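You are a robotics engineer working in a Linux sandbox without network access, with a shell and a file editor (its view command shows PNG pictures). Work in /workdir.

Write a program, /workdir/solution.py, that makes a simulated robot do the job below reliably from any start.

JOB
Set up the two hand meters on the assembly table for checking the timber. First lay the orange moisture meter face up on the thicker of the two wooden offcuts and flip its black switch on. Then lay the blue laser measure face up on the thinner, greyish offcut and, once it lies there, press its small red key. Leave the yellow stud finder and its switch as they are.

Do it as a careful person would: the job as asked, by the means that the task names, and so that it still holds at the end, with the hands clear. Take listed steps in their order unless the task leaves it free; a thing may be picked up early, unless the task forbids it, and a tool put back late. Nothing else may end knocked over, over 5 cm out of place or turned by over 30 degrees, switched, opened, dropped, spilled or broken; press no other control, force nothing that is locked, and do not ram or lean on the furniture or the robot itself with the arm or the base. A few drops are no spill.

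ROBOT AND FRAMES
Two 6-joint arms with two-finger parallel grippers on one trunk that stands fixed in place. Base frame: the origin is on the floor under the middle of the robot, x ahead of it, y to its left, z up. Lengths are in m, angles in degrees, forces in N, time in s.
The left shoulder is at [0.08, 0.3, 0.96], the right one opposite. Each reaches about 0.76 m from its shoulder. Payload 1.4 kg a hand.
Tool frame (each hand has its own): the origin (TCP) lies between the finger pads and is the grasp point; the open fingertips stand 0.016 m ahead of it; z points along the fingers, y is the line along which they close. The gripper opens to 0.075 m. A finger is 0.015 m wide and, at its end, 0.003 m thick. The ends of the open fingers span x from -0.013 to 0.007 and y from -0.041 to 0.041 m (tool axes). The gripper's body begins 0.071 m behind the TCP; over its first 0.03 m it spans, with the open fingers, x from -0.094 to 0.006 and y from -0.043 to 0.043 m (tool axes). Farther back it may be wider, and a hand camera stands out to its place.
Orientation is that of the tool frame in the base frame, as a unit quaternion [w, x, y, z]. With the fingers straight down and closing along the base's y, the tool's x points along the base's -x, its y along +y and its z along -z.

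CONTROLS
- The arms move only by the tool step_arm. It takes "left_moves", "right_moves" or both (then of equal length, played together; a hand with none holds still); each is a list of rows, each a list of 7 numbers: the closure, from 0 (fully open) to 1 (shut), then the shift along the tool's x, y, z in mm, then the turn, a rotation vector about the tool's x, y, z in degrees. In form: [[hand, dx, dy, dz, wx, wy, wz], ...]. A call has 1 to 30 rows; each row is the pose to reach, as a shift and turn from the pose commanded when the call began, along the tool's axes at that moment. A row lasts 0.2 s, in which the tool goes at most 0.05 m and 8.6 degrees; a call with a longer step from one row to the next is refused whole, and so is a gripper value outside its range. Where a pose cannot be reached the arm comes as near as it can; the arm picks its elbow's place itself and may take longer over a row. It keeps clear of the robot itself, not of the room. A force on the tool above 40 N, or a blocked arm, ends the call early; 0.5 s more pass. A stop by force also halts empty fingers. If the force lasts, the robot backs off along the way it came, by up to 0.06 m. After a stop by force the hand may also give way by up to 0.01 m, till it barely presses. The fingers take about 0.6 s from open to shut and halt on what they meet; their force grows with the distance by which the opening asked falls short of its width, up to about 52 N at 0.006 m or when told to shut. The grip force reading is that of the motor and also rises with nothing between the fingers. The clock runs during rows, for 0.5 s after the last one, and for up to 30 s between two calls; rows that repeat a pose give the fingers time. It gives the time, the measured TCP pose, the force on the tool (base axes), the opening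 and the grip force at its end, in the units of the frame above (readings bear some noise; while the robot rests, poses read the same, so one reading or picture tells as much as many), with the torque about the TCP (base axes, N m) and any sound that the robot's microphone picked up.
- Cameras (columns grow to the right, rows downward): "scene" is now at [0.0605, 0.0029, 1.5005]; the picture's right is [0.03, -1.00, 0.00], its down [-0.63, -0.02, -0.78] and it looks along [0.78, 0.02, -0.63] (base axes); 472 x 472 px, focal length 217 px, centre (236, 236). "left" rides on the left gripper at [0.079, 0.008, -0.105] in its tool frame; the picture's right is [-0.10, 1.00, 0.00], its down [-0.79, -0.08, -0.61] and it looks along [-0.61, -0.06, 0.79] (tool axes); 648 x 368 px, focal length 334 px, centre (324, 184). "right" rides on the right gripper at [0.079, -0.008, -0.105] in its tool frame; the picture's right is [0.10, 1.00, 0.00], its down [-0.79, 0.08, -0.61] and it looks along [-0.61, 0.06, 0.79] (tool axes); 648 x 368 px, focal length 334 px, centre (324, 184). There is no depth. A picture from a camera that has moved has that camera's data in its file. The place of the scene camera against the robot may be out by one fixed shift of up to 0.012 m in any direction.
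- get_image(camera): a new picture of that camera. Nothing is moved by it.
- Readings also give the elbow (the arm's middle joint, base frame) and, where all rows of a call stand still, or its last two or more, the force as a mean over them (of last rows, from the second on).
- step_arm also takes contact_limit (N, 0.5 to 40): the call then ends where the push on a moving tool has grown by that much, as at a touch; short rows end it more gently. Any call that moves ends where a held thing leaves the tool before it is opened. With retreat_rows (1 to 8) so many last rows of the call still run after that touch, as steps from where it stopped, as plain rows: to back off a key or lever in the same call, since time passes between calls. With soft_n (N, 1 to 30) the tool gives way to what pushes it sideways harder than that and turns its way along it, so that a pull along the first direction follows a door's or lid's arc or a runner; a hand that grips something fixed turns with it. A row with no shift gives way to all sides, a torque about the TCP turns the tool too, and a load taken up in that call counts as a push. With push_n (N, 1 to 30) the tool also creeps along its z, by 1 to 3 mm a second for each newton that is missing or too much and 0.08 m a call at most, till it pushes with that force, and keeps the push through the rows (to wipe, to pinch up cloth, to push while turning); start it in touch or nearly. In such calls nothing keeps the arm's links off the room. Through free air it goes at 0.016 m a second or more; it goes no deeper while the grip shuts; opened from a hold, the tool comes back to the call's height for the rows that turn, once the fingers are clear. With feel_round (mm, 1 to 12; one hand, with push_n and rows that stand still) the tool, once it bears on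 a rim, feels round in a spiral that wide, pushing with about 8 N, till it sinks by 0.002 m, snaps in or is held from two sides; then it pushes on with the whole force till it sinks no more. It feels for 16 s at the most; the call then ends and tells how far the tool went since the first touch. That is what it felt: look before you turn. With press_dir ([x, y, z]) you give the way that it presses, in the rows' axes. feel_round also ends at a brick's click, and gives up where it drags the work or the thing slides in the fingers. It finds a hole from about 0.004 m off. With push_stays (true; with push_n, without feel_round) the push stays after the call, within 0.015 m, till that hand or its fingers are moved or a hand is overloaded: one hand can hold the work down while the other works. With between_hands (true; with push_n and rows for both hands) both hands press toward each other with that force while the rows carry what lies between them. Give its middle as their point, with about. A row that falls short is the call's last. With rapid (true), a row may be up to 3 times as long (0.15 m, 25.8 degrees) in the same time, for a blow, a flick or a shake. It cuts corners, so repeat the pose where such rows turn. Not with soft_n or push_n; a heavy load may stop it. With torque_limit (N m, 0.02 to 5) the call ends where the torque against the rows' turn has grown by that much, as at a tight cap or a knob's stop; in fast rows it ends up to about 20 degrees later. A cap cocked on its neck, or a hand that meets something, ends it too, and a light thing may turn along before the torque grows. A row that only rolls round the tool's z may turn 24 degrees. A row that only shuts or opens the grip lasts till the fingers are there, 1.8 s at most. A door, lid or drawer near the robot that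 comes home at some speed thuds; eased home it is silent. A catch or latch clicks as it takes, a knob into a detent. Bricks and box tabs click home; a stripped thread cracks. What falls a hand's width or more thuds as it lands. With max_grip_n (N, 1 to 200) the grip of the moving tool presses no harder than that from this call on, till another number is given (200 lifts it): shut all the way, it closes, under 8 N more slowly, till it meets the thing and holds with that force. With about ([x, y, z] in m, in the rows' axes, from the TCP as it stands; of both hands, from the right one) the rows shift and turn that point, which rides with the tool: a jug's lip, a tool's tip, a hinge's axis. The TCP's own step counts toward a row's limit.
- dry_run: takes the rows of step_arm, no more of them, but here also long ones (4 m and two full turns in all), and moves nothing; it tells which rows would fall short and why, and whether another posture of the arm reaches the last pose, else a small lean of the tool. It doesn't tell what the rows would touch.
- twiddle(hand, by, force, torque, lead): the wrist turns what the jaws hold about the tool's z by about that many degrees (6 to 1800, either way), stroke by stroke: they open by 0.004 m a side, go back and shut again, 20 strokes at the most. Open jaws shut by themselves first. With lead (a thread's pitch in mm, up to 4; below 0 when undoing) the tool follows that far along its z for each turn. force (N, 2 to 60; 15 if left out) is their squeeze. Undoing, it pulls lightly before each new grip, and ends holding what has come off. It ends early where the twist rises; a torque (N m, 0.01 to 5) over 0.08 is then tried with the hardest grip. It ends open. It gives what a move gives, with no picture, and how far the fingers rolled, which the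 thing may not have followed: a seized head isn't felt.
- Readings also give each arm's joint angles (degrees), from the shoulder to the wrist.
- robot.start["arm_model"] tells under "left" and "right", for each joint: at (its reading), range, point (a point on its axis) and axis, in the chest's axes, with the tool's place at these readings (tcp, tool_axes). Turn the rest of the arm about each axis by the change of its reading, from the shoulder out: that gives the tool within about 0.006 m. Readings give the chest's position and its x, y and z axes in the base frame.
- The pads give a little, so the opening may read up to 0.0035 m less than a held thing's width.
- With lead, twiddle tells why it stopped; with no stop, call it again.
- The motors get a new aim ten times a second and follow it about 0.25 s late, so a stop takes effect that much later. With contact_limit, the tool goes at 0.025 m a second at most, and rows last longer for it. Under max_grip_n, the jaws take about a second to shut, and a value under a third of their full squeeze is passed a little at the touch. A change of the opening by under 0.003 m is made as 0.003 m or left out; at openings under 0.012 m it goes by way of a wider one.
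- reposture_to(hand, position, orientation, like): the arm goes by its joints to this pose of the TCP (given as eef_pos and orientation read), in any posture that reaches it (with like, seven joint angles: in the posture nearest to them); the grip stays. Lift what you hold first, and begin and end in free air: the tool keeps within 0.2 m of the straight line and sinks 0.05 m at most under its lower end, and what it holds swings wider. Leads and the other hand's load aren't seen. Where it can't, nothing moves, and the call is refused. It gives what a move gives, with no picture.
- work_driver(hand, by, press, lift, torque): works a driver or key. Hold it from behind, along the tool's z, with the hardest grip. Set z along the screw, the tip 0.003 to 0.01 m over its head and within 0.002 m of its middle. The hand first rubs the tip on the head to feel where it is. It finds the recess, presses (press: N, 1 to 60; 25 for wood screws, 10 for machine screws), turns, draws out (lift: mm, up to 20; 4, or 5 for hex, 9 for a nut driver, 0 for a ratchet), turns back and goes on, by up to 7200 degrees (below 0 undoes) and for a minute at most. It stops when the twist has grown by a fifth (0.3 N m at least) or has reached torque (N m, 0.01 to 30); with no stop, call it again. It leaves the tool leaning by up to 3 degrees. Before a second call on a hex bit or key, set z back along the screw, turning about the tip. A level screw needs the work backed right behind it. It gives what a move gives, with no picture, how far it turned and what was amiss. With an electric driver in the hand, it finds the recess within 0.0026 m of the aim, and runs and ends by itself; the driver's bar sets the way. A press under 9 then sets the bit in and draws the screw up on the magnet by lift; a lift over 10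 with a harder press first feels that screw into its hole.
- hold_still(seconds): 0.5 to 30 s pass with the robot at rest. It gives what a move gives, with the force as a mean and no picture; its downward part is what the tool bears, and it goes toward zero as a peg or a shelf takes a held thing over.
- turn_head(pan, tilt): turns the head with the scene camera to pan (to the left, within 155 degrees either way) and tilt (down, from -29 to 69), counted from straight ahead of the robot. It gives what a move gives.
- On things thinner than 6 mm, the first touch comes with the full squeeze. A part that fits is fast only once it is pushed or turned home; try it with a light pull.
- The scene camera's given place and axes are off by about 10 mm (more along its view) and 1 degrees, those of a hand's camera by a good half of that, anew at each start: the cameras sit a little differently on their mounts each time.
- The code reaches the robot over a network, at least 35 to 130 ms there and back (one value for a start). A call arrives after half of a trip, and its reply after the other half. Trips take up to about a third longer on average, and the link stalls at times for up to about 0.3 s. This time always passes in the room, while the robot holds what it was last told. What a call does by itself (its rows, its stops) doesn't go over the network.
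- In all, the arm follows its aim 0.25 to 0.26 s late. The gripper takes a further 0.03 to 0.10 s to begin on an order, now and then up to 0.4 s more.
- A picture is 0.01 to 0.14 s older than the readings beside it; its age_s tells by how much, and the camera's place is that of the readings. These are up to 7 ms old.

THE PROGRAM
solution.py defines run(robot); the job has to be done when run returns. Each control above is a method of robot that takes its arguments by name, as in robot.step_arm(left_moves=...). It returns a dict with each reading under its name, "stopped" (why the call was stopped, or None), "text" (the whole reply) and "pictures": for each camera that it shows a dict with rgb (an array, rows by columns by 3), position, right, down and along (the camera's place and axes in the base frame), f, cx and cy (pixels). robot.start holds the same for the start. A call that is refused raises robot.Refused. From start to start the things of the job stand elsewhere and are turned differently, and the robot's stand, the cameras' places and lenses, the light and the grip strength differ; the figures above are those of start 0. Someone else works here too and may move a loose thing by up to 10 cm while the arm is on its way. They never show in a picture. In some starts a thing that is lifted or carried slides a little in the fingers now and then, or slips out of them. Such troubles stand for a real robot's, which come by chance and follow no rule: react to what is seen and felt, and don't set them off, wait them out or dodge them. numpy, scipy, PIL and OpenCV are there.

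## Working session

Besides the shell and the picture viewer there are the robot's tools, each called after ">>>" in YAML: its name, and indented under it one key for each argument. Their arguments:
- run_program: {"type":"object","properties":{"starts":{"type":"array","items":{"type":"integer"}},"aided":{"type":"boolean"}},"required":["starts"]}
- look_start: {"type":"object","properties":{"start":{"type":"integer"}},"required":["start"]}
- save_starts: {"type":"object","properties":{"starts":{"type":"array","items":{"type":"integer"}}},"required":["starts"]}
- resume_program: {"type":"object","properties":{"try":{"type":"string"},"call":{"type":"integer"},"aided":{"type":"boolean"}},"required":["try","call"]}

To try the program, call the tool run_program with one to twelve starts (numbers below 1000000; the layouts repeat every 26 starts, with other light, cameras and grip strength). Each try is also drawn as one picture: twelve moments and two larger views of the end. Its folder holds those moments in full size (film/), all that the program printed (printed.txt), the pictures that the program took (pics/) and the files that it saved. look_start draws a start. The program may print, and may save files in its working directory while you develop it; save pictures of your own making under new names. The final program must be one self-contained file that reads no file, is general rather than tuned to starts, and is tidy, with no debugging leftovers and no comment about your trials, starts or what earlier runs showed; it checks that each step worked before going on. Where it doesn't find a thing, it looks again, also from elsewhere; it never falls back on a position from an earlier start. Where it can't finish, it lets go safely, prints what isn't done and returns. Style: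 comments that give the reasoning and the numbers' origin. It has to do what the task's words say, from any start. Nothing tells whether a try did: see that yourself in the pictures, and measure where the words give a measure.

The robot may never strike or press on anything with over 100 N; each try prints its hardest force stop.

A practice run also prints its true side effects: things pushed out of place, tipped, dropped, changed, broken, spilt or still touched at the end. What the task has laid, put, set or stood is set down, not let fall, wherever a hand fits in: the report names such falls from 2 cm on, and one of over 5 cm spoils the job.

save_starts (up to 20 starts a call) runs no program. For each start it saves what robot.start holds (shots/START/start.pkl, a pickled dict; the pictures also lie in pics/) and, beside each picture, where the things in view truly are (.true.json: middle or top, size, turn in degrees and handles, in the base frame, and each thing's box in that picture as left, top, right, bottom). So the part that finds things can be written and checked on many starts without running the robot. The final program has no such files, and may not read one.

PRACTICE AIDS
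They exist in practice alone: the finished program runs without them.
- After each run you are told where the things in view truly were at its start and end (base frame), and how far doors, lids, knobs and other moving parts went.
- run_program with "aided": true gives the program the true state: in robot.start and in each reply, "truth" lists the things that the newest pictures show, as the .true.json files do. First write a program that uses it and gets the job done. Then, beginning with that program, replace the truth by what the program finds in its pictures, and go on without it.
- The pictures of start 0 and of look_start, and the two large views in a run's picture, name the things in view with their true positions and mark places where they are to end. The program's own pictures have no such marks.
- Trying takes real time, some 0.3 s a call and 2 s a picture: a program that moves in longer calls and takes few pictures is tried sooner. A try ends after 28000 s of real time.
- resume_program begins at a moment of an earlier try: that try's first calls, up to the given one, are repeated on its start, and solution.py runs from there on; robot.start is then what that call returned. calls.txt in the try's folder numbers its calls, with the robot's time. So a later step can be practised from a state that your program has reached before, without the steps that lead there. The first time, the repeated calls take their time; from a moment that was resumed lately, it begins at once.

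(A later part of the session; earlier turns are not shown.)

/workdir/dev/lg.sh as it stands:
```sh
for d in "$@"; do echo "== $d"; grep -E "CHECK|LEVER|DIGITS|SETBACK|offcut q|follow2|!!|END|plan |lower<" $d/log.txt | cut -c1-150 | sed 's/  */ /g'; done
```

```bash
cd /workdir/dev && wc -l p1.py p2.py p3.py p4.py dbg.py build.py lg.sh && cat p4.py
```

```text
  600 p1.py
   72 p2.py
  269 p3.py
  487 p4.py
   62 dbg.py
    6 build.py
    1 lg.sh
 1497 total


# ---------------------------------------------------------------- moving an arm

METER_WEIGHT = 1.3


class Setback(Exception):
    """A step did not go as expected; the robot draws back and looks at the table afresh."""


class Arm:
    def __init__(self, robot, hand):
        self.robot, self.hand, self.reply = robot, hand, robot.start
        self.aim = self.reading()
        self.error = np.eye(4)
        self.mount = None
        self.opening, self.lift = OPEN_GAP, 0.0
        self.parked = False

    def reading(self):
        w, x, y, z = self.reply[f"{self.hand}_orientation"]
        return frame(Rotation.from_quat([x, y, z, w]).as_matrix(), self.reply[f"{self.hand}_eef_pos"])

    def pose(self):
        return self.reading() @ self.error

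    def gap(self):
        return self.reply[f"{self.hand}_finger_gap"]

    def angles(self, pose):
        return joints(self.hand, pose @ inv(self.error))[0]

    def strain(self, poses):
        return strain(self.hand, poses @ inv(self.error))

    def bearing(self, point):
        return np.degrees(np.arctan2(*(point - shoulder(self.hand))[1::-1]))

    def play(self, aims):
        """Send the aims as rows; returns all that the replies said."""
        poses = []
        for aim in aims:
            poses += line(poses[-1] if poses else self.aim, aim, 0.045, 8.0)
        said = ""
        for first in range(0, len(poses), 30):
            batch = poses[first:first + 30]
            steps = np.array([difference(self.aim, pose) for pose in batch])
            rows = np.c_[np.full(len(batch), 1 - self.opening / OPEN_GAP), 1000 * steps[:, :3], np.degrees(steps[:, 3:])]
            self.reply = self.robot.step_arm(**{f"{self.hand}_moves": rows.tolist()})
            self.aim, self.parked = batch[-1], False
            said += self.reply["text"]
            if self.reply["stopped"]:
                self.aim, self.lift = self.reading(), 0.0
                raise Setback(self.reply["stopped"])
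        return said

    def follow(self, path, lift=0.0):
        """Go through the poses, a row each, and end pulling upward with `lift` newtons."""
        now, aims = joints(self.hand, self.reading())[0], []
        for pose, force in zip(path, np.linspace(self.lift, lift, len(path) + 1)[1:]):
            wanted = self.angles(pose)
            aim = wanted + PLAY * np.clip((wanted - now) / 0.0017, -1, 1)
            now = np.clip(now, aim - PLAY, aim + PLAY)
            heights = np.array([tool_at(self.hand, wanted + 1e-4 * unit)[2, 3] for unit in np.eye(6)])
            aim += force * (heights - tool_at(self.hand, wanted)[2, 3]) / 1e-4 / STIFFNESS
            aim[2], aim[3:] = max(aim[2], FOREARM_BEND + 0.12), aim[3:].clip(-WRIST_RANGE - 0.06, WRIST_RANGE + 0.06)
            aims.append(tool_at(self.hand, aim))
        self.lift = lift
        return self.play(aims + aims[-1:])

    def go(self, *stops, step=0.03, degrees=5.5, lift=0.0):
        path = [self.pose()]
        for stop in stops:
            path += line(path[-1], stop, step, degrees)
        return self.follow(path[1:], lift)

    def arc(self, start, end):
        """Poses from start to end with all joints turning evenly, which never leaves their range."""
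        a, b = self.angles(start), self.angles(end)
        count = max(len(line(start, end, 0.035, 6.0)), 2)
        return [tool_at(self.hand, a + (b - a) * k / count) @ self.error for k in range(1, count + 1)]

    def folded(self, pose):
        """Waiting pose in the same direction as the given one, high up and short of the table."""
        swing = np.degrees(self.angles(pose)[0])
        return tool(shoulder(self.hand) + turn("z", swing) @ (0.31, 0, 0.10), swing, 20)

    def travel(self, target, boxes):
        """Move through free air to the target, arching over the things as far as need be."""
        start = self.pose()
        lead = self.arc(start, self.folded(target)) if self.parked else []
        start, options = (lead or [start])[-1], []
        for rise in (0, 0.03, 0.06):
            stops = [raised(start, rise), raised(target, rise)]
            stops = [start] + [stop for stop in stops if rise and np.isfinite(self.strain(stop))] + [target]
            path = [pose for a, b in zip(stops, stops[1:]) for pose in self.arc(a, b)]
            options.append((min(hand_clearance(np.array(path), self.opening, boxes).min(), 0.012) - 0.03 * rise, path))
        self.follow(lead + max(options, key=lambda option: option[0])[1])
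        if np.linalg.norm((self.pose() - target)[:3, 3]) > 0.02:
            self.aim = self.reading()
            self.go(target)

    def set_opening(self, opening):
        self.opening = opening
        self.play([self.aim] * 2)

    def park(self, boxes):
        if not self.parked:
            side = HANDS[self.hand]
            if self.pose()[2, 3] < TABLE_Z:
                self.go(tool((0.31, 0.3 * side, 1.0), 0, 0), step=0.04)
            else:
                self.travel(self.folded(self.pose()), boxes)
            self.opening = OPEN_GAP
            self.follow(self.arc(self.pose(), tool((0.24, 0.47 * side, 1.0), 45 * side, 0)))
            self.parked = True

    def view(self):
        picture = self.robot.get_image(camera=self.hand)["pictures"][self.hand]
        if self.mount is None:
            view = View(picture, camera_frame(picture))
            self.mount = fit_mount(view, inv(self.reading()) @ view.pose)
        view = View(picture, self.pose() @ self.mount)
        for points in (finger(FINGER_HULL, -1, self.gap()), finger(FINGER_HULL, 1, self.gap()), PALM):
            view.cover(apply(self.pose(), points), 3)
        view.classify()
        return view

    def silhouette(self):
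        """Point clouds that enclose the hand, the forearm and the upper arm."""
        ball = rounded_box((0.12, 0.12, 0.12), 0.06, 0)
        wrist, elbow = apply(self.pose(), -WRIST_TO_TCP) + ball, self.reply[f"{self.hand}_elbow"] + ball
        hand = apply(self.pose(), np.vstack([finger_points(self.gap()), HAND_POINTS]))
        return [np.vstack(pair) for pair in ((hand, wrist), (wrist, elbow), (elbow, shoulder(self.hand) + ball))]

    def level(self, meter, pose, height):
        """Take the error of the readings from a meter that was seen in this pose and must lie flat at this height.

        Returns the meter's pose as it follows from the new error. If the readings would have to be out by
        more than they can be, the meter leans on something, and all stays as it was.
        """
        reading = self.reading()
        raw = reading @ inv(self.pose()) @ pose
        axis = 1 + np.argmax(np.abs(raw[2, 1:3]))
        tilt = np.cross(raw[:3, axis] * np.sign(raw[2, axis]), UP)
        if np.linalg.norm(tilt) > np.radians(8.5):
            return pose
        change = about(reading[:3, 3], Rotation.from_rotvec(tilt).as_matrix())
        rise = height - apply(change @ raw, meter.hull)[:, 2].min()
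        if abs(rise) > 0.024:
            return pose
        change = shifted(change, rise * UP)
        self.error = inv(reading) @ change @ reading
        return change @ raw

    def withdraw(self, distance=APPROACH):
        self.go(backed(self.pose(), distance), step=0.018)

    def relax(self):
        """Take the push off, so that the arm does not spring when the fingers open."""
        self.follow([self.pose()] * 3)


# ---------------------------------------------------------------- the job

HEAD_POSES = (3, 48), (-22, 48), (28, 48)
OVERRUN = 4.0
HOLD_DOWN = 8.0


def on_top(pose, base_pose, margin):
    """Whether the middle of a meter lies over the offcut, at least the margin inside its rim."""
    return (np.abs(apply(inv(base_pose), pose[:3, 3])[:2]) < OFFCUT_HALF - margin).all()


class Job:
    def __init__(self, robot):
        self.robot = robot
        self.arms = [Arm(robot, hand) for hand in HANDS]
        self.world, self.portraits = {}, {}
        self.scene_shift = np.zeros(3)
        self.front = self.view = None
        self.operated, self.key_tried = set(), False

    # ---- seeing

    def scene_view(self):
        picture = self.robot.get_image(camera="scene")["pictures"]["scene"]
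        view = View(picture, shifted(camera_frame(picture), self.scene_shift))
        for arm in self.arms:
            for points in arm.silhouette():
                view.cover(points, 1)
        view.classify()
        return view

    def overviews(self):
        """Pictures of the work area: from the head, turned several ways, then from each hand."""
        for pan, tilt in HEAD_POSES:
            self.robot.turn_head(pan=pan, tilt=tilt)
            yield self.scene_view(), True
        for arm in self.arms:
            side = HANDS[arm.hand]
            arm.travel(tool((0.37, 0.22 * side, 1.06), -25 * side, 20), obstacles(self.world))
            view = arm.view()
            arm.park(obstacles(self.world))
            yield view, False

    def spot_offcut(self, view, name, found):
        """An offcut is searched for once and then followed by its portrait, which works with a meter on it, too."""
        if name in self.portraits:
            pose, match = follow_offcut([view], OFFCUTS[name], self.world[name], *self.portraits[name])
            if match > 0.22:
                found[name] = pose
                return
        pose, quality = find_offcut(view, OFFCUTS[name])
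        if quality > 0.3 and not any(on_top(pose, found[other], -0.03) for other in OFFCUTS if other in found):
            found[name] = self.world[name] = pose
            self.portraits[name] = portrait(view, OFFCUTS[name], pose)

    def spot(self, view, from_head, found):
        """Add what this picture shows to the things found so far."""
        meters = {name: find_meter(view, meter, TABLE_Z, 0.002, WORK_MIDDLE, WORK_SPREAD) for name, meter in METERS.items()}
        meters = {name: pose for name, pose in meters.items() if pose is not None}
        for name, pose in meters.items():
            view.cover(apply(pose, METERS[name].hull), 2)
        for name in (THIN, THICK):
            if from_head and name not in found:
                self.spot_offcut(view, name, found)
        if THICK not in found or THIN not in found:
            return
        for name, pose in meters.items():
            for base, offcut in OFFCUTS.items():
                middle = apply(pose, 0.02 * UP)
                lifted = shifted(pose, view.along_ray(middle, middle[2] + offcut.height))
                if on_top(lifted, found[base], 0.0):
                    meters[name] = lifted
            found.setdefault(name, meters[name])
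        detector = find_detector(view, found[THICK][:3, 3]) if from_head else None
        if detector is not None:
            found.setdefault(DETECTOR, detector)

    def survey(self):
        """Find everything afresh, with both arms out of the way."""
        for arm in self.arms:
            arm.park(obstacles(self.world))
        found = {}
        for view, from_head in self.overviews():
            self.spot(view, from_head, found)
            missing = [name for name in (THICK, THIN, MOISTURE, LASER) if name not in found]
            if not missing:
                break
        else:
            raise Setback(f"the {missing[0]} is not in sight")
        self.world = found
        if self.front is None:
            self.front = min(apply(pose, lattice([-1, 1], [-1, 1], [0]) * half)[:, 0].min() for pose, half in obstacles(found))

    def look(self, arm, name, measure, tolerance):
        """Measure the meter from the hand, and shift the whole scene to agree with what this hand sees."""
        view, meter, expected, error = arm.view(), METERS[name], self.world[name], arm.error
        seen = measure(view, meter, expected)
        if seen is None:
            raise Setback(f"the {name} is not where it was seen before")
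        floors = TABLE_Z + np.array([0] + [offcut.height for offcut in OFFCUTS.values()])
        pose = arm.level(meter, seen, floors[np.argmin(np.abs(floors - apply(expected, meter.hull)[:, 2].min()))])
        view.pose = pose @ inv(seen) @ view.pose
        shift = (apply(pose, meter.middle) - apply(expected, meter.middle)) * (1, 1, 0)
        if np.linalg.norm(shift) > tolerance:
            arm.error = error
            raise Setback(f"the {name} has been moved")
        self.view, self.world[name] = view, pose
        if abs(pose[2, 3] - expected[2, 3]) < 0.005 and pose[2, 2] > 0.999:
            self.scene_shift += shift
            self.front += shift[0]
            for other in self.world.keys() - {name}:
                self.world[other] = shifted(self.world[other], shift)

    def come_up(self, arm, name):
        """Look at the whole meter from the hand."""
        arm.opening = OPEN_GAP
        arm.travel(look_pose(self.world, name, arm), obstacles(self.world))
        self.look(arm, name, survey_meter, 0.06)

    def line_up(self, arm, name, local):
        """Bring the tool to a pose in the meter's frame, measuring the meter again from there."""
        arm.travel(self.world[name] @ local, obstacles(self.world))
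        for _ in range(3):
            self.look(arm, name, track_meter, 0.02)
            if np.linalg.norm((self.world[name] @ local - arm.pose())[:3, 3]) < 0.006:
                break
            arm.go(self.world[name] @ local, step=0.015)

    # ---- moving a meter

    def pick(self, arm, name, route):
        arm.opening = route.opening
        self.line_up(arm, name, backed(route.pick, APPROACH))
        target = self.world[name] @ route.pick
        arm.go(backed(target, 0.04), target, step=0.014)
        if arm.pose()[2, 3] - target[2, 3] > 0.008:
            raise Setback("a finger came down on something")
        arm.set_opening(route.width - 0.009)
        if not -0.004 < arm.gap() - route.width < 0.008:
            raise Setback(f"the fingers did not get the {name}")

    def check_hold(self, arm, name):
        if arm.gap() < arm.opening + 0.003:
            raise Setback(f"the {name} slipped out")

    def hover(self, arm, name, start, end, grip):
        """Carry the meter from its place at the tool pose `start` to just over its place at `end`."""
        path = carry_path(self.world, name, arm, start, end, grip)
        if path is None:
            raise Setback(f"the arm cannot lift the {name} high enough")
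        up, over = path
        arm.go(up, step=0.015, lift=METER_WEIGHT)
        self.check_hold(arm, name)
        if arm.pose()[2, 3] < up[2, 3] - HEADROOM / 2:
            raise Setback(f"the {name} did not come up")
        arm.go(over, step=0.02, degrees=4, lift=METER_WEIGHT)
        self.check_hold(arm, name)

    def lower(self, arm, name, end):
        """Let the meter down and press it on lightly; returns whether anything bears it there."""
        arm.go(end, step=0.005, lift=METER_WEIGHT)
        self.check_hold(arm, name)
        arm.follow([shifted(end, -0.002 * k * UP) for k in (1, 2, 3, 4)], lift=-1.5)
        return arm.pose()[2, 3] > end[2, 3] - 0.012

    def release(self, arm):
        arm.relax()
        arm.set_opening(min(arm.gap() + 0.018, OPEN_GAP))
        arm.withdraw()

    def relocate(self, arm, name, route):
        base, grip = BASES[name], route.grip
        on_base = inv(self.world[base]) @ route.goal
        self.pick(arm, name, route)
        start, goal = self.world[name] @ route.pick, self.world[base] @ on_base
        self.hover(arm, name, start, goal @ grip, grip)
        shift, strength = np.zeros(3), 1.0
        if on_top(goal, self.world[base], 0):
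            view = arm.view()
            view.cover(apply(arm.pose() @ inv(grip), METERS[name].hull), 8)
            shift, strength = check_offcut(view, OFFCUTS[base], self.world[base])
        borne = strength > 0.45 and self.lower(arm, name, shifted(goal @ grip, shift))
        if not borne and on_top(goal, self.world[base], 0):
            arm.go(raised(goal @ grip, HEADROOM), step=0.01, lift=METER_WEIGHT)
            views = [self.scene_view()]
            self.hover(arm, name, goal @ grip, start, grip)
            views.append(self.scene_view())
            self.world[base] = follow_offcut(views, OFFCUTS[base], self.world[base], *self.portraits[base])[0]
            for goals in (offcut_goals(self.world, name, self.arms), table_spots(self.world, name, self.front)):
                goal = best_goal(self.world, name, arm, start, grip, *goals)
                if goal is not None:
                    self.hover(arm, name, start, goal @ grip, grip)
                    start = goal @ grip
                    if self.lower(arm, name, start):
                        break
            else:
                raise Setback(f"there is no place for the {name}")
        self.world[name] = arm.pose() @ inv(grip)
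        self.release(arm)

    # ---- working the controls

    def work_lever(self, arm, heading, lean):
        tilts = pinch_range(self.world, arm, heading)
        if len(tilts) < 2:
            raise Setback("the switch is out of reach")
        low = max(tilts[0], min(24, tilts[-1] - 30))
        longest = min(tilts[-1] - low, 30)
        self.line_up(arm, MOISTURE, backed(pinch(heading, low + 3, 0), 0.05))
        meter = self.world[MOISTURE]
        count = int(np.ceil((LEVER_THROW + OVERRUN - lean) / longest))
        for left in range(count, 0, -1):
            stroke = min((LEVER_THROW + OVERRUN - lean) / left, longest + 1)
            start = meter @ pinch(heading, low + stroke if heading == 0 else low, lean)
            arm.opening = 0.034
            if left == count:
                arm.go(backed(start, 0.035), step=0.015, degrees=4)
            arm.go(start, step=0.01, degrees=4)
            arm.set_opening(0.006)
            if abs(arm.gap() - LEVER_SIZE[1]) > 0.004:
                raise Setback("the fingers did not get the switch")
            held = inv(meter) @ arm.pose()
            arm.follow([meter @ held] * 3, lift=-HOLD_DOWN)
            angles = np.linspace(0, stroke, int(stroke / 2.5) + 2)[1:]
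            arm.follow([meter @ about(LEVER_PIVOT, turn("y", angle)) @ held for angle in angles], lift=-HOLD_DOWN)
            lean += np.degrees(Rotation.from_matrix((inv(meter) @ arm.pose() @ inv(held))[:3, :3]).as_rotvec()[1])
            arm.relax()
            arm.set_opening(0.034)
        arm.withdraw(0.04)

    def flip_switch(self, arm, heading):
        for _ in range(2):
            lean = lever_lean(self.view, self.world[MOISTURE])
            if lean > LEVER_THROW - 7:
                self.operated.add(MOISTURE)
                return
            self.work_lever(arm, heading, lean)
            self.come_up(arm, MOISTURE)

    def press_key(self, arm, local):
        if not (self.key_tried and digit_contrast(self.view, METERS[LASER], self.world[LASER]) > 0.06):
            self.line_up(arm, LASER, backed(local, 0.05))
            arm.opening = 0.0
            arm.go(self.world[LASER] @ shifted(local, 0.012 * UP), step=0.012)
            self.look(arm, LASER, track_meter, 0.02)
            target, self.key_tried = self.world[LASER] @ local, True
            said = arm.go(shifted(target, 0.01 * UP), target, step=0.004)
            said += arm.follow([shifted(target, -0.003 * UP)] * 6, lift=-7.0)
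            arm.follow([target] * 3 + [shifted(target, 0.006 * UP)])
            arm.withdraw()
            self.come_up(arm, LASER)
            if "click" not in said and digit_contrast(self.view, METERS[LASER], self.world[LASER]) < 0.06:
                raise Setback("the key did not take")
        self.operated.add(LASER)

    # ---- the order of things

    def laid(self, name):
        pose, base = self.world[name], BASES[name]
        return pose[2, 2] > 0.995 and abs(pose[2, 3] - TABLE_Z - OFFCUTS[base].height) < 0.008 \
            and on_top(pose, self.world[base], 0.005 if name in self.operated else 0.015)

    def next_move(self, name, movers):
        """The arm for the meter's next move and a function that makes it, or None."""
        if self.laid(name):
            plan = plan_switch(self.world, movers) if name == MOISTURE else plan_key(self.world, movers)
            if plan:
                return plan[0], partial(self.flip_switch if name == MOISTURE else self.press_key, *plan)
            if len(movers) == 1 and (plan_switch if name == MOISTURE else plan_key)(self.world, self.arms):
                return None
        route = plan_move(self.world, name, self.front, self.arms, movers)
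        return route and (route.arm, partial(self.relocate, route.arm, name, route))

    def advance(self, name):
        """Make the meter's next move, planned again once the hand that is to make it has had its own look."""
        move = self.next_move(name, self.arms)
        nearest = min(self.arms, key=lambda arm: abs(arm.bearing(self.world[name][:3, 3])))
        for arm in sorted(self.arms, key=lambda arm: arm is not (move[0] if move else nearest)):
            self.come_up(arm, name)
            move = self.next_move(name, [arm])
            if move:
                return move[1]()
            arm.park(obstacles(self.world))
        raise Setback(f"no hand can reach the {name}")

    def let_go(self):
        """Set down whatever a hand still holds, and draw the hands back."""
        for arm in self.arms:
            pose = arm.pose()
            if arm.gap() > arm.opening + 0.003:
                if arm.gap() > 0.02:
                    arm.go(shifted(pose, (TABLE_Z + GRIP_HEIGHT - pose[2, 3]) * UP), step=0.005)
                self.release(arm)
            elif not arm.parked and TABLE_Z < pose[2, 3] < 1.0:
                arm.withdraw()

    def undone(self):
        return [name for name in BASES if not (name in self.operated and self.laid(name))]


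def run(robot):
    job, in_a_row = Job(robot), 0
    for _ in range(20):
        try:
            job.let_go()
            job.survey()
            if not job.undone():
                return
            job.advance(job.undone()[0])
            in_a_row = 0
        except Setback as setback:
            print(f"Setback: {setback}.")
            in_a_row += 1
            if in_a_row == 6:
                break
    for step in (job.let_go, job.survey):
        try:
            step()
        except Setback as setback:
            print(f"While stopping: {setback}.")
    for name in job.undone():
        print(f"Not done: the {name} is not set up on the {BASES[name]}.")
```

```bash
cd /workdir/dev && cat p3.py p2.py dbg.py build.py lg.sh
```

```text
# ---------------------------------------------------------------- planning

MOISTURE, LASER, FINDER = "moisture meter", "laser measure", "stud finder"
THICK, THIN, DETECTOR = "thick offcut", "thin offcut", "smoke detector"
BASES = {MOISTURE: THICK, LASER: THIN}
GRIP_HEIGHT = 0.019  # the fingertips reach up to 0.0157 m below the TCP, so they stay 0.003 m off the support
APPROACH = 0.07      # straight last stretch to a grip; from its start the hand camera sees the whole meter
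HEADROOM = 0.02      # a carried meter stays this far above what it crosses: enough for the arm's sag, yet a short fall

# Points on the hand in the tool frame: one finger (y from its pad), then the gripper's body and the camera.
FINGER_POINTS = np.array([(x, y, z) for z, back, thick in ((14, -3, 3), (4, -12, 4.5), (-8, -22, 6.5), (-25, -36, 13),
                                                           (-45, -52, 27))
                          for x in np.linspace(back, 7, 3) for y in (0, thick)]) / 1000
HAND_POINTS = np.vstack([lattice([-0.094, -0.044, 0.006], np.linspace(-0.06, 0.06, 7), [-0.071]),
                         lattice([0.066, 0.092], [-0.022, 0, 0.022], [-0.124, -0.098]),
                         lattice([0.035, 0.055], [-0.015, 0.015], [-0.11])])
TABLE = (frame(pos=(0.93, 0, TABLE_Z - 0.1)), np.array([0.52, 2.0, 0.1]))


def finger_points(gap):
    return np.vstack([finger(FINGER_POINTS, side, gap) for side in (-1, 1)])


def boxes_of(name, pose):
    """The thing as boxes: (pose of the middle, half size)."""
    if name in OFFCUTS:
        parts = [OFFCUTS[name].hull]
    elif name == DETECTOR:
        parts = [lattice([-0.065, 0.065], [-0.065, 0.065], [0, 0.047])]
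    else:
        parts = [METERS[name].hull, METERS[name].knob]
    return [(pose @ frame(pos=(p.max(0) + p.min(0)) / 2), np.ptp(p, axis=0) / 2) for p in parts]


def obstacles(world, without=None):
    return [box for name, pose in world.items() if name != without for box in boxes_of(name, pose)]


def clearance(poses, points, boxes):
    """Least distance (up to 0.05 m) of the points, carried by each of the poses, from the boxes."""
    least = np.full(poses.shape[:-2], 0.05)
    for pose, half in boxes:
        local = inv(pose) @ poses
        beyond = np.abs(points @ np.swapaxes(local[..., :3, :3], -1, -2) + local[..., None, :3, 3]) - half
        least = np.minimum(least, (np.linalg.norm(beyond.clip(0), axis=-1) + beyond.max(-1).clip(max=0)).min(-1))
    return least


def hand_clearance(poses, gap, boxes):
    """Room round the hand. The fingertips may come as near to the table as they like, short of touching it."""
    fingers = finger_points(gap)
    room = np.minimum(clearance(poses, fingers, boxes), clearance(poses, HAND_POINTS, boxes + [TABLE]))
    return np.where(clearance(poses, fingers, [TABLE]) > 0, room, room.clip(max=0))


def crowding(room):
    """Cost of having less than 0.01 m of room, about twice the error of the arm's aim."""
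    return np.where(room > 0.001, ((0.010 - room).clip(0) / 0.004) ** 2, np.inf)


def raised(poses, rise):
    """Tool poses lifted, and drawn back a little so that the arm needs no more reach."""
    ahead = np.cross(poses[..., :3, 1], UP)
    return shifted(poses, np.asarray(rise)[..., None] * (UP - 0.35 * ahead))


def body_points(name):
    length, width, height = METERS[name].size
    return lattice(np.linspace(-length, length, 9) / 2, [-width / 2, 0, width / 2], [0.001, height - 0.001])


Grips = namedtuple("Grips", "held picks costs width")


def make_grips(alongs, height, width, attitude=np.eye(4)):
    """Tool poses in the frame of a meter that lies in this attitude, with costs that favour a plain grip.

    The jaws may close up to 17 degrees askew of the meter, which then turns square to them, and may lean by 15.
    Both widen what the short arms can reach. `held` is each grip once shut, `picks` its skewed forms.
    """
    choices = np.array([(heading, along, tilt, lean) for heading in (0, 180) for along in alongs
                        for tilt in range(10, 53, 6) for lean in (-15, -8, 0, 8, 15)])
    held = np.array([frame(turn("x", lean), (along, 0, height + 0.0005 * abs(lean))) @ tool((0, 0, 0), heading, tilt)
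                     for heading, along, tilt, lean in choices])
    pads, skews = held[:, :3, 3] - 0.015 * held[:, :3, 2], np.array([0, -9, 9, -17, 17])
    picks = np.array([shifted(flat(0, 0, 0, skew) @ shifted(held, -pads), pads) for skew in skews])
    costs = (((choices[:, 1:] - (0, 30, 0)) / (0.02, 18, 5.5)) ** 2).sum(1) + (skews[:, None] / 8) ** 2
    return Grips(inv(attitude) @ held, inv(attitude) @ picks, costs, width)


def flat_grips(name):
    return make_grips(np.arange(-0.03, 0.031, 0.01), GRIP_HEIGHT, METERS[name].size[1])


def reach_costs(arm, poses, grips, rise):
    """Matrix (pose, grip): what it takes to hold the meter there and to lift it off."""
    tools = poses[:, None] @ grips
    return np.maximum(arm.strain(tools), arm.strain(raised(tools, rise)))


PINCH_RADIUS = 0.021  # from the hinge, on a lever 0.026 m long: the fingertips stay clear of the meter's face
PINCH_TILTS = np.arange(12, 64, 3)  # any flatter and the hand camera would meet the offcut


def pinch(heading, tilt, lean):
    """Tool pose in the meter's frame that holds the lever at this lean."""
    return tool(LEVER_PIVOT + turn("y", lean) @ (PINCH_RADIUS * UP), heading, tilt)


def offcut_goals(world, name, arms):
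    """Places for the meter on its offcut, with costs that favour the middle, no overhang and a switch in reach."""
    base = BASES[name]
    states = lattice(np.arange(-0.05, 0.051, 0.0125), [0], np.arange(0, 360, 10.0))
    local = flat_poses(np.c_[states[:, :2], np.full(len(states), OFFCUTS[base].height), states[:, 2]])
    extent = np.abs(body_points(name) @ np.swapaxes(local[:, :3, :3], 1, 2) + local[:, None, :3, 3])[..., :2].max(1)
    costs = (extent + 0.012 - OFFCUT_HALF).clip(0).sum(1) / 0.006 + (states[:, 0] / 0.035) ** 2
    goals = world[base] @ local
    if name == MOISTURE:
        pinches = np.array([[pinch(heading, tilt, 0) for tilt in PINCH_TILTS] for heading in (0, 180)])
        tilts = np.max([(arm.strain(goals[:, None, None] @ pinches) < 1).sum(2).max(1) for arm in arms], 0)
        costs = costs + np.where(tilts > 2, ((8 - tilts).clip(0) / 1.5) ** 2, np.inf)
    return goals, costs


def table_spots(world, name, front):
    """Free places on the table between the offcuts, well behind `front`, with costs that favour the roomy ones."""
    ys = sorted(world[base][1, 3] for base in OFFCUTS)
    states = lattice(np.arange(front + 0.055, 0.68, 0.025), np.arange(ys[0], ys[1], 0.025), np.arange(0, 360, 15.0))
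    spots = flat_poses(np.c_[states[:, :2], np.full(len(states), TABLE_Z), states[:, 2]])
    room = clearance(spots, body_points(name), obstacles(world, name))
    return spots[room > 0.018], ((0.04 - room[room > 0.018]).clip(0) / 0.012) ** 2


def carry_path(world, name, arm, start, end, grip):
    """Tool poses over start and over end, between which the meter just clears what lies in the way, or None."""
    boxes, held = obstacles(world, name), apply(inv(grip), body_points(name))
    lowest = [apply(pose, held)[:, 2].min() for pose in (start, end)]
    for level in max(lowest) + HEADROOM + np.arange(0, 0.07, 0.01):
        up, over = raised(start, level - lowest[0]), raised(end, level - lowest[1])
        across = np.array([up] + line(up, over, 0.02))
        if not np.isfinite(arm.strain(across)).all():
            break
        if clearance(across, held, boxes).min() > HEADROOM - 0.004 and hand_clearance(across, 0.05, boxes).min() > 0.008:
            return up, over
    return None


def can_deliver(world, name, arm, start, end, grip):
    room = hand_clearance(np.array([end, backed(end, 0.03)]), 0.06, obstacles(world, name))
    return room.min() > 0.003 and carry_path(world, name, arm, start, end, grip) is not None


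def pick_options(world, name, arm, grips, rise):
    """For every grip the cheapest way to close it on the meter: cost, tool pose in the meter's frame and opening."""
    tools = world[name] @ grips.picks
    costs = grips.costs + arm.strain(backed(tools, APPROACH)) \
        + np.maximum(arm.strain(tools), arm.strain(raised(tools, rise)))
    chosen = costs < 25
    stops = np.array([backed(tools[chosen], share * APPROACH) for share in (0, 0.35, 1)])
    openings = np.array([min(grips.width + 0.028, OPEN_GAP), grips.width + 0.014])
    room = np.zeros((2,) + costs.shape)
    room[:, chosen] = [hand_clearance(stops, opening, obstacles(world)).min(0) for opening in openings]
    costs = costs + crowding(room.max(0))
    best = costs.argmin(0), np.arange(len(grips.held))
    return costs[best], grips.picks[best], openings[room.argmax(0)[best]]


Route = namedtuple("Route", "cost arm pick opening width grip goal")


def best_route(world, name, movers, grips, goals, goal_costs):
    """Cheapest way for one of the arms to take the meter to one of the goals, or None."""
    pose = world[name]
    turned = wrap(np.degrees(np.arctan2(goals[:, 1, 0], goals[:, 0, 0])) - yaw_of(pose))
    goal_costs = goal_costs + (turned / 90) ** 2 + np.linalg.norm((goals - pose)[:, :2, 3], axis=1) / 0.1
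    kept = np.argsort(goal_costs)[:500]
    goals, goal_costs, options = goals[kept], goal_costs[kept], []
    for arm in movers:
        rise = (goals[:, 2, 3] - pose[2, 3]).max(initial=0) + HEADROOM
        costs, picks, openings = pick_options(world, name, arm, grips, rise)
        usable = np.flatnonzero(np.isfinite(costs))
        total = costs[usable] + reach_costs(arm, goals, grips.held[usable], HEADROOM) + goal_costs[:, None]
        for k in np.argsort(total, axis=None)[:600]:
            goal, grip = k // len(usable), usable[k % len(usable)]
            options.append(Route(total.flat[k], arm, picks[grip], openings[grip], grips.width, grips.held[grip], goals[goal]))
    return next((route for route in sorted(options, key=lambda route: route.cost) if np.isfinite(route.cost)
                 and can_deliver(world, name, route.arm, pose @ route.pick, route.goal @ route.grip, route.grip)), None)


def best_goal(world, name, arm, start, grip, goals, costs):
    """Cheapest of the goals for a meter that is already in the hand, or None."""
    costs = costs + reach_costs(arm, goals, grip[None], HEADROOM)[:, 0] \
        + np.linalg.norm((goals @ grip - start)[:, :2, 3], axis=1) / 0.1
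    return next((goals[k] for k in np.argsort(costs)[:100]
                 if np.isfinite(costs[k]) and can_deliver(world, name, arm, start, goals[k] @ grip, grip)), None)


def handy_spots(world, name, front, arms):
    """Table spots, their costs raised by what it takes to go on from there to the offcut."""
    spots, spot_costs = table_spots(world, name, front)
    goals, costs = offcut_goals(world, name, arms)
    grips = flat_grips(name)
    plain, rise = grips.costs[0] < 3, OFFCUTS[BASES[name]].height + HEADROOM
    onward = np.full(len(spots), np.inf)
    for arm in arms:
        lay = grips.costs[0, plain] + (reach_costs(arm, goals, grips.held[plain], HEADROOM) + costs[:, None]).min(0)
        onward = np.minimum(onward, (reach_costs(arm, spots, grips.held[plain], rise) + lay).min(1))
    return spots, spot_costs + onward


def plan_move(world, name, front, arms, movers):
    """The meter's next move: onto its offcut, or first to a handier spot if no one grip serves both ends well."""
    meter, roll = METERS[name], roll_of(world[name])
    if abs(roll) > 68:
        # On its side it is taken by its face and back, near the display, away from switch and key. Let go at a
        # roll of 45 degrees, well short of the 68 at which it balances, it tips 0.016 m onward onto its back.
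        side = np.sign(roll)
        grips = make_grips([0.012, 0.022, 0.032], 0.035, meter.size[2], meter.rolled(90 * side))
        spots, costs = handy_spots(world, name, front, arms)
        return best_route(world, name, movers, grips, spots @ shifted(meter.rolled(45 * side), (0, -0.016 * side, 0)), costs)
    grips, second_pick = flat_grips(name), 8
    direct = best_route(world, name, movers, grips, *offcut_goals(world, name, arms))
    if direct and direct.cost < second_pick + 4:
        return direct
    spots, costs = handy_spots(world, name, front, arms)
    via = best_route(world, name, movers, grips, spots, costs + second_pick)
    return min(filter(None, (direct, via)), key=lambda route: route.cost, default=None)


def pinch_range(world, arm, heading):
    """Tool tilts at which the hand can hold the lever, at either end of its throw."""
    poses = world[MOISTURE] @ np.array([[pinch(heading, tilt, lean) for tilt in PINCH_TILTS]
                                        for lean in (-LEVER_THROW, LEVER_THROW)])
    boxes = obstacles(world, MOISTURE) + boxes_of(MOISTURE, world[MOISTURE])[:1] + [TABLE]
    return PINCH_TILTS[((arm.strain(poses) < 5) & (clearance(poses, HAND_POINTS, boxes) > 0.008)).all(0)]


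def plan_switch(world, movers):
    """The arm, and its heading in the meter's frame, that allow the longest strokes, or None."""
    plan = max(((arm, heading) for arm in movers for heading in (0, 180)), key=lambda plan: len(pinch_range(world, *plan)))
    return plan if len(pinch_range(world, *plan)) > 2 else None


def plan_key(world, movers):
    """The arm, and its pose in the laser measure's frame, that put the shut fingertips on the key, or None."""
    key, options = apply(world[LASER], KEY_TOP), []
    for arm in movers:
        for aside, tilt, _ in lattice(np.arange(-30, 31, 15), np.arange(22, 62, 4), [0]):
            pose = tool(key, arm.bearing(key) + aside, tilt) @ frame(pos=-FINGERTIP)
            room = clearance(shifted(pose, -0.005 * UP), HAND_POINTS, obstacles(world) + [TABLE])
            cost = arm.strain(pose) + arm.strain(backed(pose, 0.05)) + crowding(room - 0.005) \
                + ((tilt - 25) / 15) ** 2 + (aside / 30) ** 2
            options.append((cost, arm, inv(world[LASER]) @ pose))
    cost, arm, local = min(options, key=lambda option: option[0])
    return (arm, local) if np.isfinite(cost) else None


def look_pose(world, name, arm):
    """Tool pose that shows the whole meter below the fingers, from as steep as the arm allows and not end-on."""
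    middle = apply(world[name], METERS[name].middle)
    aside, tilts, _ = lattice(np.arange(-45, 46, 5), np.arange(18, 64, 3), [0]).T
    headings = arm.bearing(middle) + aside
    poses = np.array([tool(middle, *angles) for angles in zip(headings, tilts)]) @ frame(pos=(0.03, 0, -0.15))
    end_on = (28 - np.abs(wrap(headings - yaw_of(world[name]), 180))).clip(0)
    costs = arm.strain(poses).clip(max=20) + tilts / 30 + (aside / 40) ** 2 + end_on / 8 \
        + crowding(hand_clearance(poses, OPEN_GAP, obstacles(world)) - 0.015).clip(max=20)
    return poses[costs.argmin()]


# ---------------------------------------------------------------- kinematics

HANDS = {"left": 1, "right": -1}
UPPER_ARM, FOREARM, FOREARM_BEND = 0.264, np.hypot(0.245, 0.06), np.arctan2(0.06, 0.245)
SHOULDER_OUT, WRIST_LINK, WRIST_TO_TCP = 0.02, 0.074, np.array([0.044, 0.0, 0.1663])
FULL_STRETCH = 0.505
WRIST_RANGE = np.radians([83, 83, 113])
PLAY = np.radians([0.21, 0.75, 0.54, 0.5, 0.34, 0.32])
STIFFNESS = np.array([80.0, 80.0, 80.0, 10.0, 10.0, 10.0])


def shoulder(hand):
    return np.array([0.06, 0.3 * HANDS[hand], 0.96])


def tool(position, heading, tilt):
    """Tool pose with level jaws, the fingers leaning from straight down toward the heading."""
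    return frame(turn("z", heading) @ turn("y", 180 - tilt), position)


def joints(hand, poses):
    """Joint angles (rad) for tool poses, and the distance from shoulder to wrist that they need."""
    wrist = poses[..., :3, 3] - poses[..., :3, :3] @ WRIST_TO_TCP - shoulder(hand)
    swing = np.arctan2(wrist[..., 1], wrist[..., 0])
    c, s = np.cos(swing), np.sin(swing)
    x, z = (np.stack([c * v[..., 0] + s * v[..., 1], c * v[..., 1] - s * v[..., 0], v[..., 2]], -1)
            for v in (poses[..., :3, 0], poses[..., :3, 2]))
    side, out = np.arcsin(z[..., 1].clip(-1, 1)), np.arctan2(z[..., 0], -z[..., 2])
    unrolled = np.stack([-np.cos(out), 0 * out, -np.sin(out)], -1)
    roll = np.arctan2((x * np.cross(z, unrolled)).sum(-1), (x * unrolled).sum(-1))
    ahead = np.hypot(wrist[..., 0], wrist[..., 1]) - SHOULDER_OUT - WRIST_LINK * np.sin(out)
    above = wrist[..., 2] + WRIST_LINK * np.cos(out)
    stretch = np.hypot(ahead, above)
    lean = np.arctan2(ahead, above) - np.arccos(
        ((UPPER_ARM ** 2 + stretch ** 2 - FOREARM ** 2) / (2 * UPPER_ARM * stretch)).clip(-1, 1))
    elbow = FOREARM_BEND + np.arccos(
        ((stretch ** 2 - UPPER_ARM ** 2 - FOREARM ** 2) / (2 * UPPER_ARM * FOREARM)).clip(-1, 1))
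    return np.stack([swing, lean, elbow, np.pi - out - lean - elbow, side, roll], -1), stretch


def tool_at(hand, angles):
    swing, lean, elbow, pitch, side, roll = angles
    fore, out = lean + elbow - FOREARM_BEND, np.pi - lean - elbow - pitch
    wrist = np.array([SHOULDER_OUT + UPPER_ARM * np.sin(lean) + FOREARM * np.sin(fore) + WRIST_LINK * np.sin(out), 0,
                      UPPER_ARM * np.cos(lean) + FOREARM * np.cos(fore) - WRIST_LINK * np.cos(out)])
    z = np.array([np.cos(side) * np.sin(out), np.sin(side), -np.cos(side) * np.cos(out)])
    x = np.array([-np.cos(out), 0, -np.sin(out)])
    x = np.cos(roll) * x + np.sin(roll) * np.cross(z, x)
    axes = np.c_[x, np.cross(z, x), z]
    return flat(*shoulder(hand), np.degrees(swing)) @ frame(axes, wrist + axes @ WRIST_TO_TCP)


def strain(hand, poses):
    """0 for an easy pose, 1 near the end of the reach or of a wrist joint, then steep, and infinite beyond."""
    angles, stretch = joints(hand, poses)
    spare = np.minimum((FULL_STRETCH - stretch) / 0.015, (WRIST_RANGE - np.abs(angles[..., 3:])).min(-1) / 0.1)
    return np.where((spare > -0.5) & (stretch > 0.2), (1 - spare).clip(0) ** 2 + 25 * (-spare).clip(0), np.inf)


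def difference(a, b):
    """Shift and rotation vector that lead from pose a to pose b, in a's axes."""
    step = inv(a) @ b
    return np.r_[step[:3, 3], Rotation.from_matrix(step[:3, :3]).as_rotvec()]


def line(a, b, step=0.03, degrees=5.5):
    """Evenly spaced poses after a, up to b."""
    six = difference(a, b)
    count = int(max(1, np.ceil(np.linalg.norm(six[:3]) / step), np.ceil(np.degrees(np.linalg.norm(six[3:])) / degrees)))
    return [a @ nudge(six * k / count) for k in range(1, count + 1)]


# ======== development logging ========
import pickle as _pk, time as _tm, traceback as _tb
np.set_printoptions(precision=1, suppress=True, linewidth=200)
_LOG = open("log.txt", "w"); _REC = []; _TR = {}; _N = [0]; _J = []
_NM = {'moisture meter': MOISTURE, 'laser measure': LASER, 'stud finder': FINDER, 'stud offcut': THICK, 'floor plank offcut': THIN, 'smoke detector': DETECTOR}
def _p(*a): print(*a, file=_LOG, flush=True)
def _tr(n):
    t = _TR.get(n)
    return '' if t is None else 'T[%.3f %.3f %.3f y%.0f t%s]' % (*t['centre'], wrap((t.get('yaw') or 0) + (0 if 'offcut' in n else 90)), t.get('tilt'))
def _ps(P): return '(%.3f %.3f %.3f y%.0f up %.0f)' % (*P[:3, 3], yaw_of(P), np.degrees(np.arccos(np.clip(P[2, 2], -1, 1))))
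class _R:
    def __init__(s, r): s.r = r; s.start = r.start; s.Refused = r.Refused
    def __getattr__(s, k):
        def f(**kw):
            r = getattr(s.r, k)(**kw); _N[0] += 1; st = None
            if k == 'get_image':
                for t in r.get('truth') or []: _TR[_NM.get(t['name'], t['name'])] = t
                j = _J[0]; a = {x.hand: x for x in j.arms}.get(kw['camera'])
                st = dict(world=dict(j.world), shift=j.scene_shift.copy(), who=[x.name for x in _tb.extract_stack()[-7:-1]], arm=a and dict(pose=a.pose(), mount=a.mount, gap=a.gap(), reading=a.reading()))
            _REC.append((_N[0], k, kw, r, st))
            snd = [l.strip() for l in r['text'].split('\n') if 'heard' in l]
            if r.get('stopped') or snd: _p('      !!', _N[0], r.get('stopped'), snd)
            return r
        return f
def _wrap(cls, name, after=None, before=None):
    g = globals()[name] if cls is None else getattr(cls, name)
    def f(*a, **k):
        if before: before(*a, **k)
        r = g(*a, **k)
        if after: after(r, *a, **k)
        return r
    if cls is None: globals()[name] = f
    else: setattr(cls, name, f)
def _fol(r, s, path, lift=0.0):
    m = s.pose(); d = (m - path[-1])[:3, 3] * 1000
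    _p('      #%d %s %s n%d lift %.1f miss' % (_N[0], s.hand[0], _tb.extract_stack()[-3].name + '<' + _tb.extract_stack()[-4].name, len(path), lift), d, 'D %.3f gap %.1f' % (joints(s.hand, s.reading())[1], s.gap() * 1000))
_wrap(Arm, 'follow', _fol)
_wrap(Arm, 'set_opening', lambda r, s, o: _p('      #%d grip %.0f -> %.1f' % (_N[0], o * 1000, s.gap() * 1000)))
_wrap(Job, 'survey', lambda r, s: _p('SURVEY #%d shift' % _N[0], s.scene_shift * 1000, *['\n   %s %s %s' % (n[:5], _ps(P), _tr(n)) for n, P in s.world.items()]))
def _rt(r, *a, **k):
    if r is None: return _p('  plan None')
    _p('  plan cost %.1f' % r.cost, r.arm.hand, 'grip', r.grip[:3, 3] * 1000, 'tilt %.0f lean %.0f' % (np.degrees(np.arcsin(r.grip[0, 2])), np.degrees(np.arcsin(np.clip(r.grip[2, 1], -1, 1)))), 'skew %.0f open %.0f goal' % (np.degrees(np.linalg.norm(difference(r.pick, r.grip)[3:])), r.opening * 1000), _ps(r.goal))
_wrap(None, 'plan_move', _rt)
_wrap(None, 'refine_meter', lambda r, *a, **k: _p('    fit #%d q %.2f seen %.2f' % (_N[0], r[1], r[2]), _ps(r[0])))
_wrap(None, 'find_offcut', lambda r, *a, **k: _p('    offcut q %.2f' % r[1], _ps(r[0])))
_wrap(None, 'follow_offcut', lambda r, v, o, P, *a, **k: _p('    follow%d q %.2f' % (len(v), r[1]), (r[0] - P)[:2, 3] * 1000))
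_wrap(None, 'check_offcut', lambda r, v, o, P: _p('    CHECK #%d q %.2f' % (_N[0], r[1]), r[0][:2] * 1000, _ps(P), _tr(THICK if o.height > .03 else THIN)))
_wrap(None, 'digit_contrast', lambda r, *a: _p('  DIGITS %.2f' % r))
_wrap(None, 'lever_lean', lambda r, *a, **k: _p('  LEVER', r, _TR.get(MOISTURE, {}).get('now'), _TR.get('moisture meter switch', {}).get('now')))
_wrap(Job, 'look', lambda r, s, a, n, *x, **k: _p('    look', _ps(s.world[n]), _tr(n), 'E', (a.pose() - a.reading())[:3, 3] * 1000, Rotation.from_matrix(a.pose()[:3, :3] @ a.reading()[:3, :3].T).as_rotvec(degrees=True)))
def _si(s, m): Exception.__init__(s, m); _p('SETBACK #%d' % _N[0], m, _tr(MOISTURE), _tr(LASER))
Setback.__init__ = _si
_wrap(Job, '__init__', lambda r, s, *a: _J.append(s))
for _n in ('pick', 'lower', 'work_lever', 'press_key'): _wrap(Job, _n, None, lambda *a, _n=_n, **k: _p('  >>', _n))
_run = run
def run(robot):
    t = _tm.process_time()
    try: _run(_R(robot))
    finally:
        _p('END cpu %.0f' % (_tm.process_time() - t)); _pk.dump((robot.start, _REC), open('rec.pkl', 'wb'))
import sys,os
D='/workdir/dev/'
s=''.join(open(D+f).read() for f in('p1.py','p2.py','p3.py','p4.py') if os.path.exists(D+f))
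open(D+'sol.py','w').write(s)
if len(sys.argv)>1:
    open('/workdir/solution.py','w').write(s+(open(D+sys.argv[1]).read() if sys.argv[1]!='final' else ''))
for d in "$@"; do echo "== $d"; grep -E "CHECK|LEVER|DIGITS|SETBACK|offcut q|follow2|!!|END|plan |lower<" $d/log.txt | cut -c1-150 | sed 's/  */ /g'; done
```

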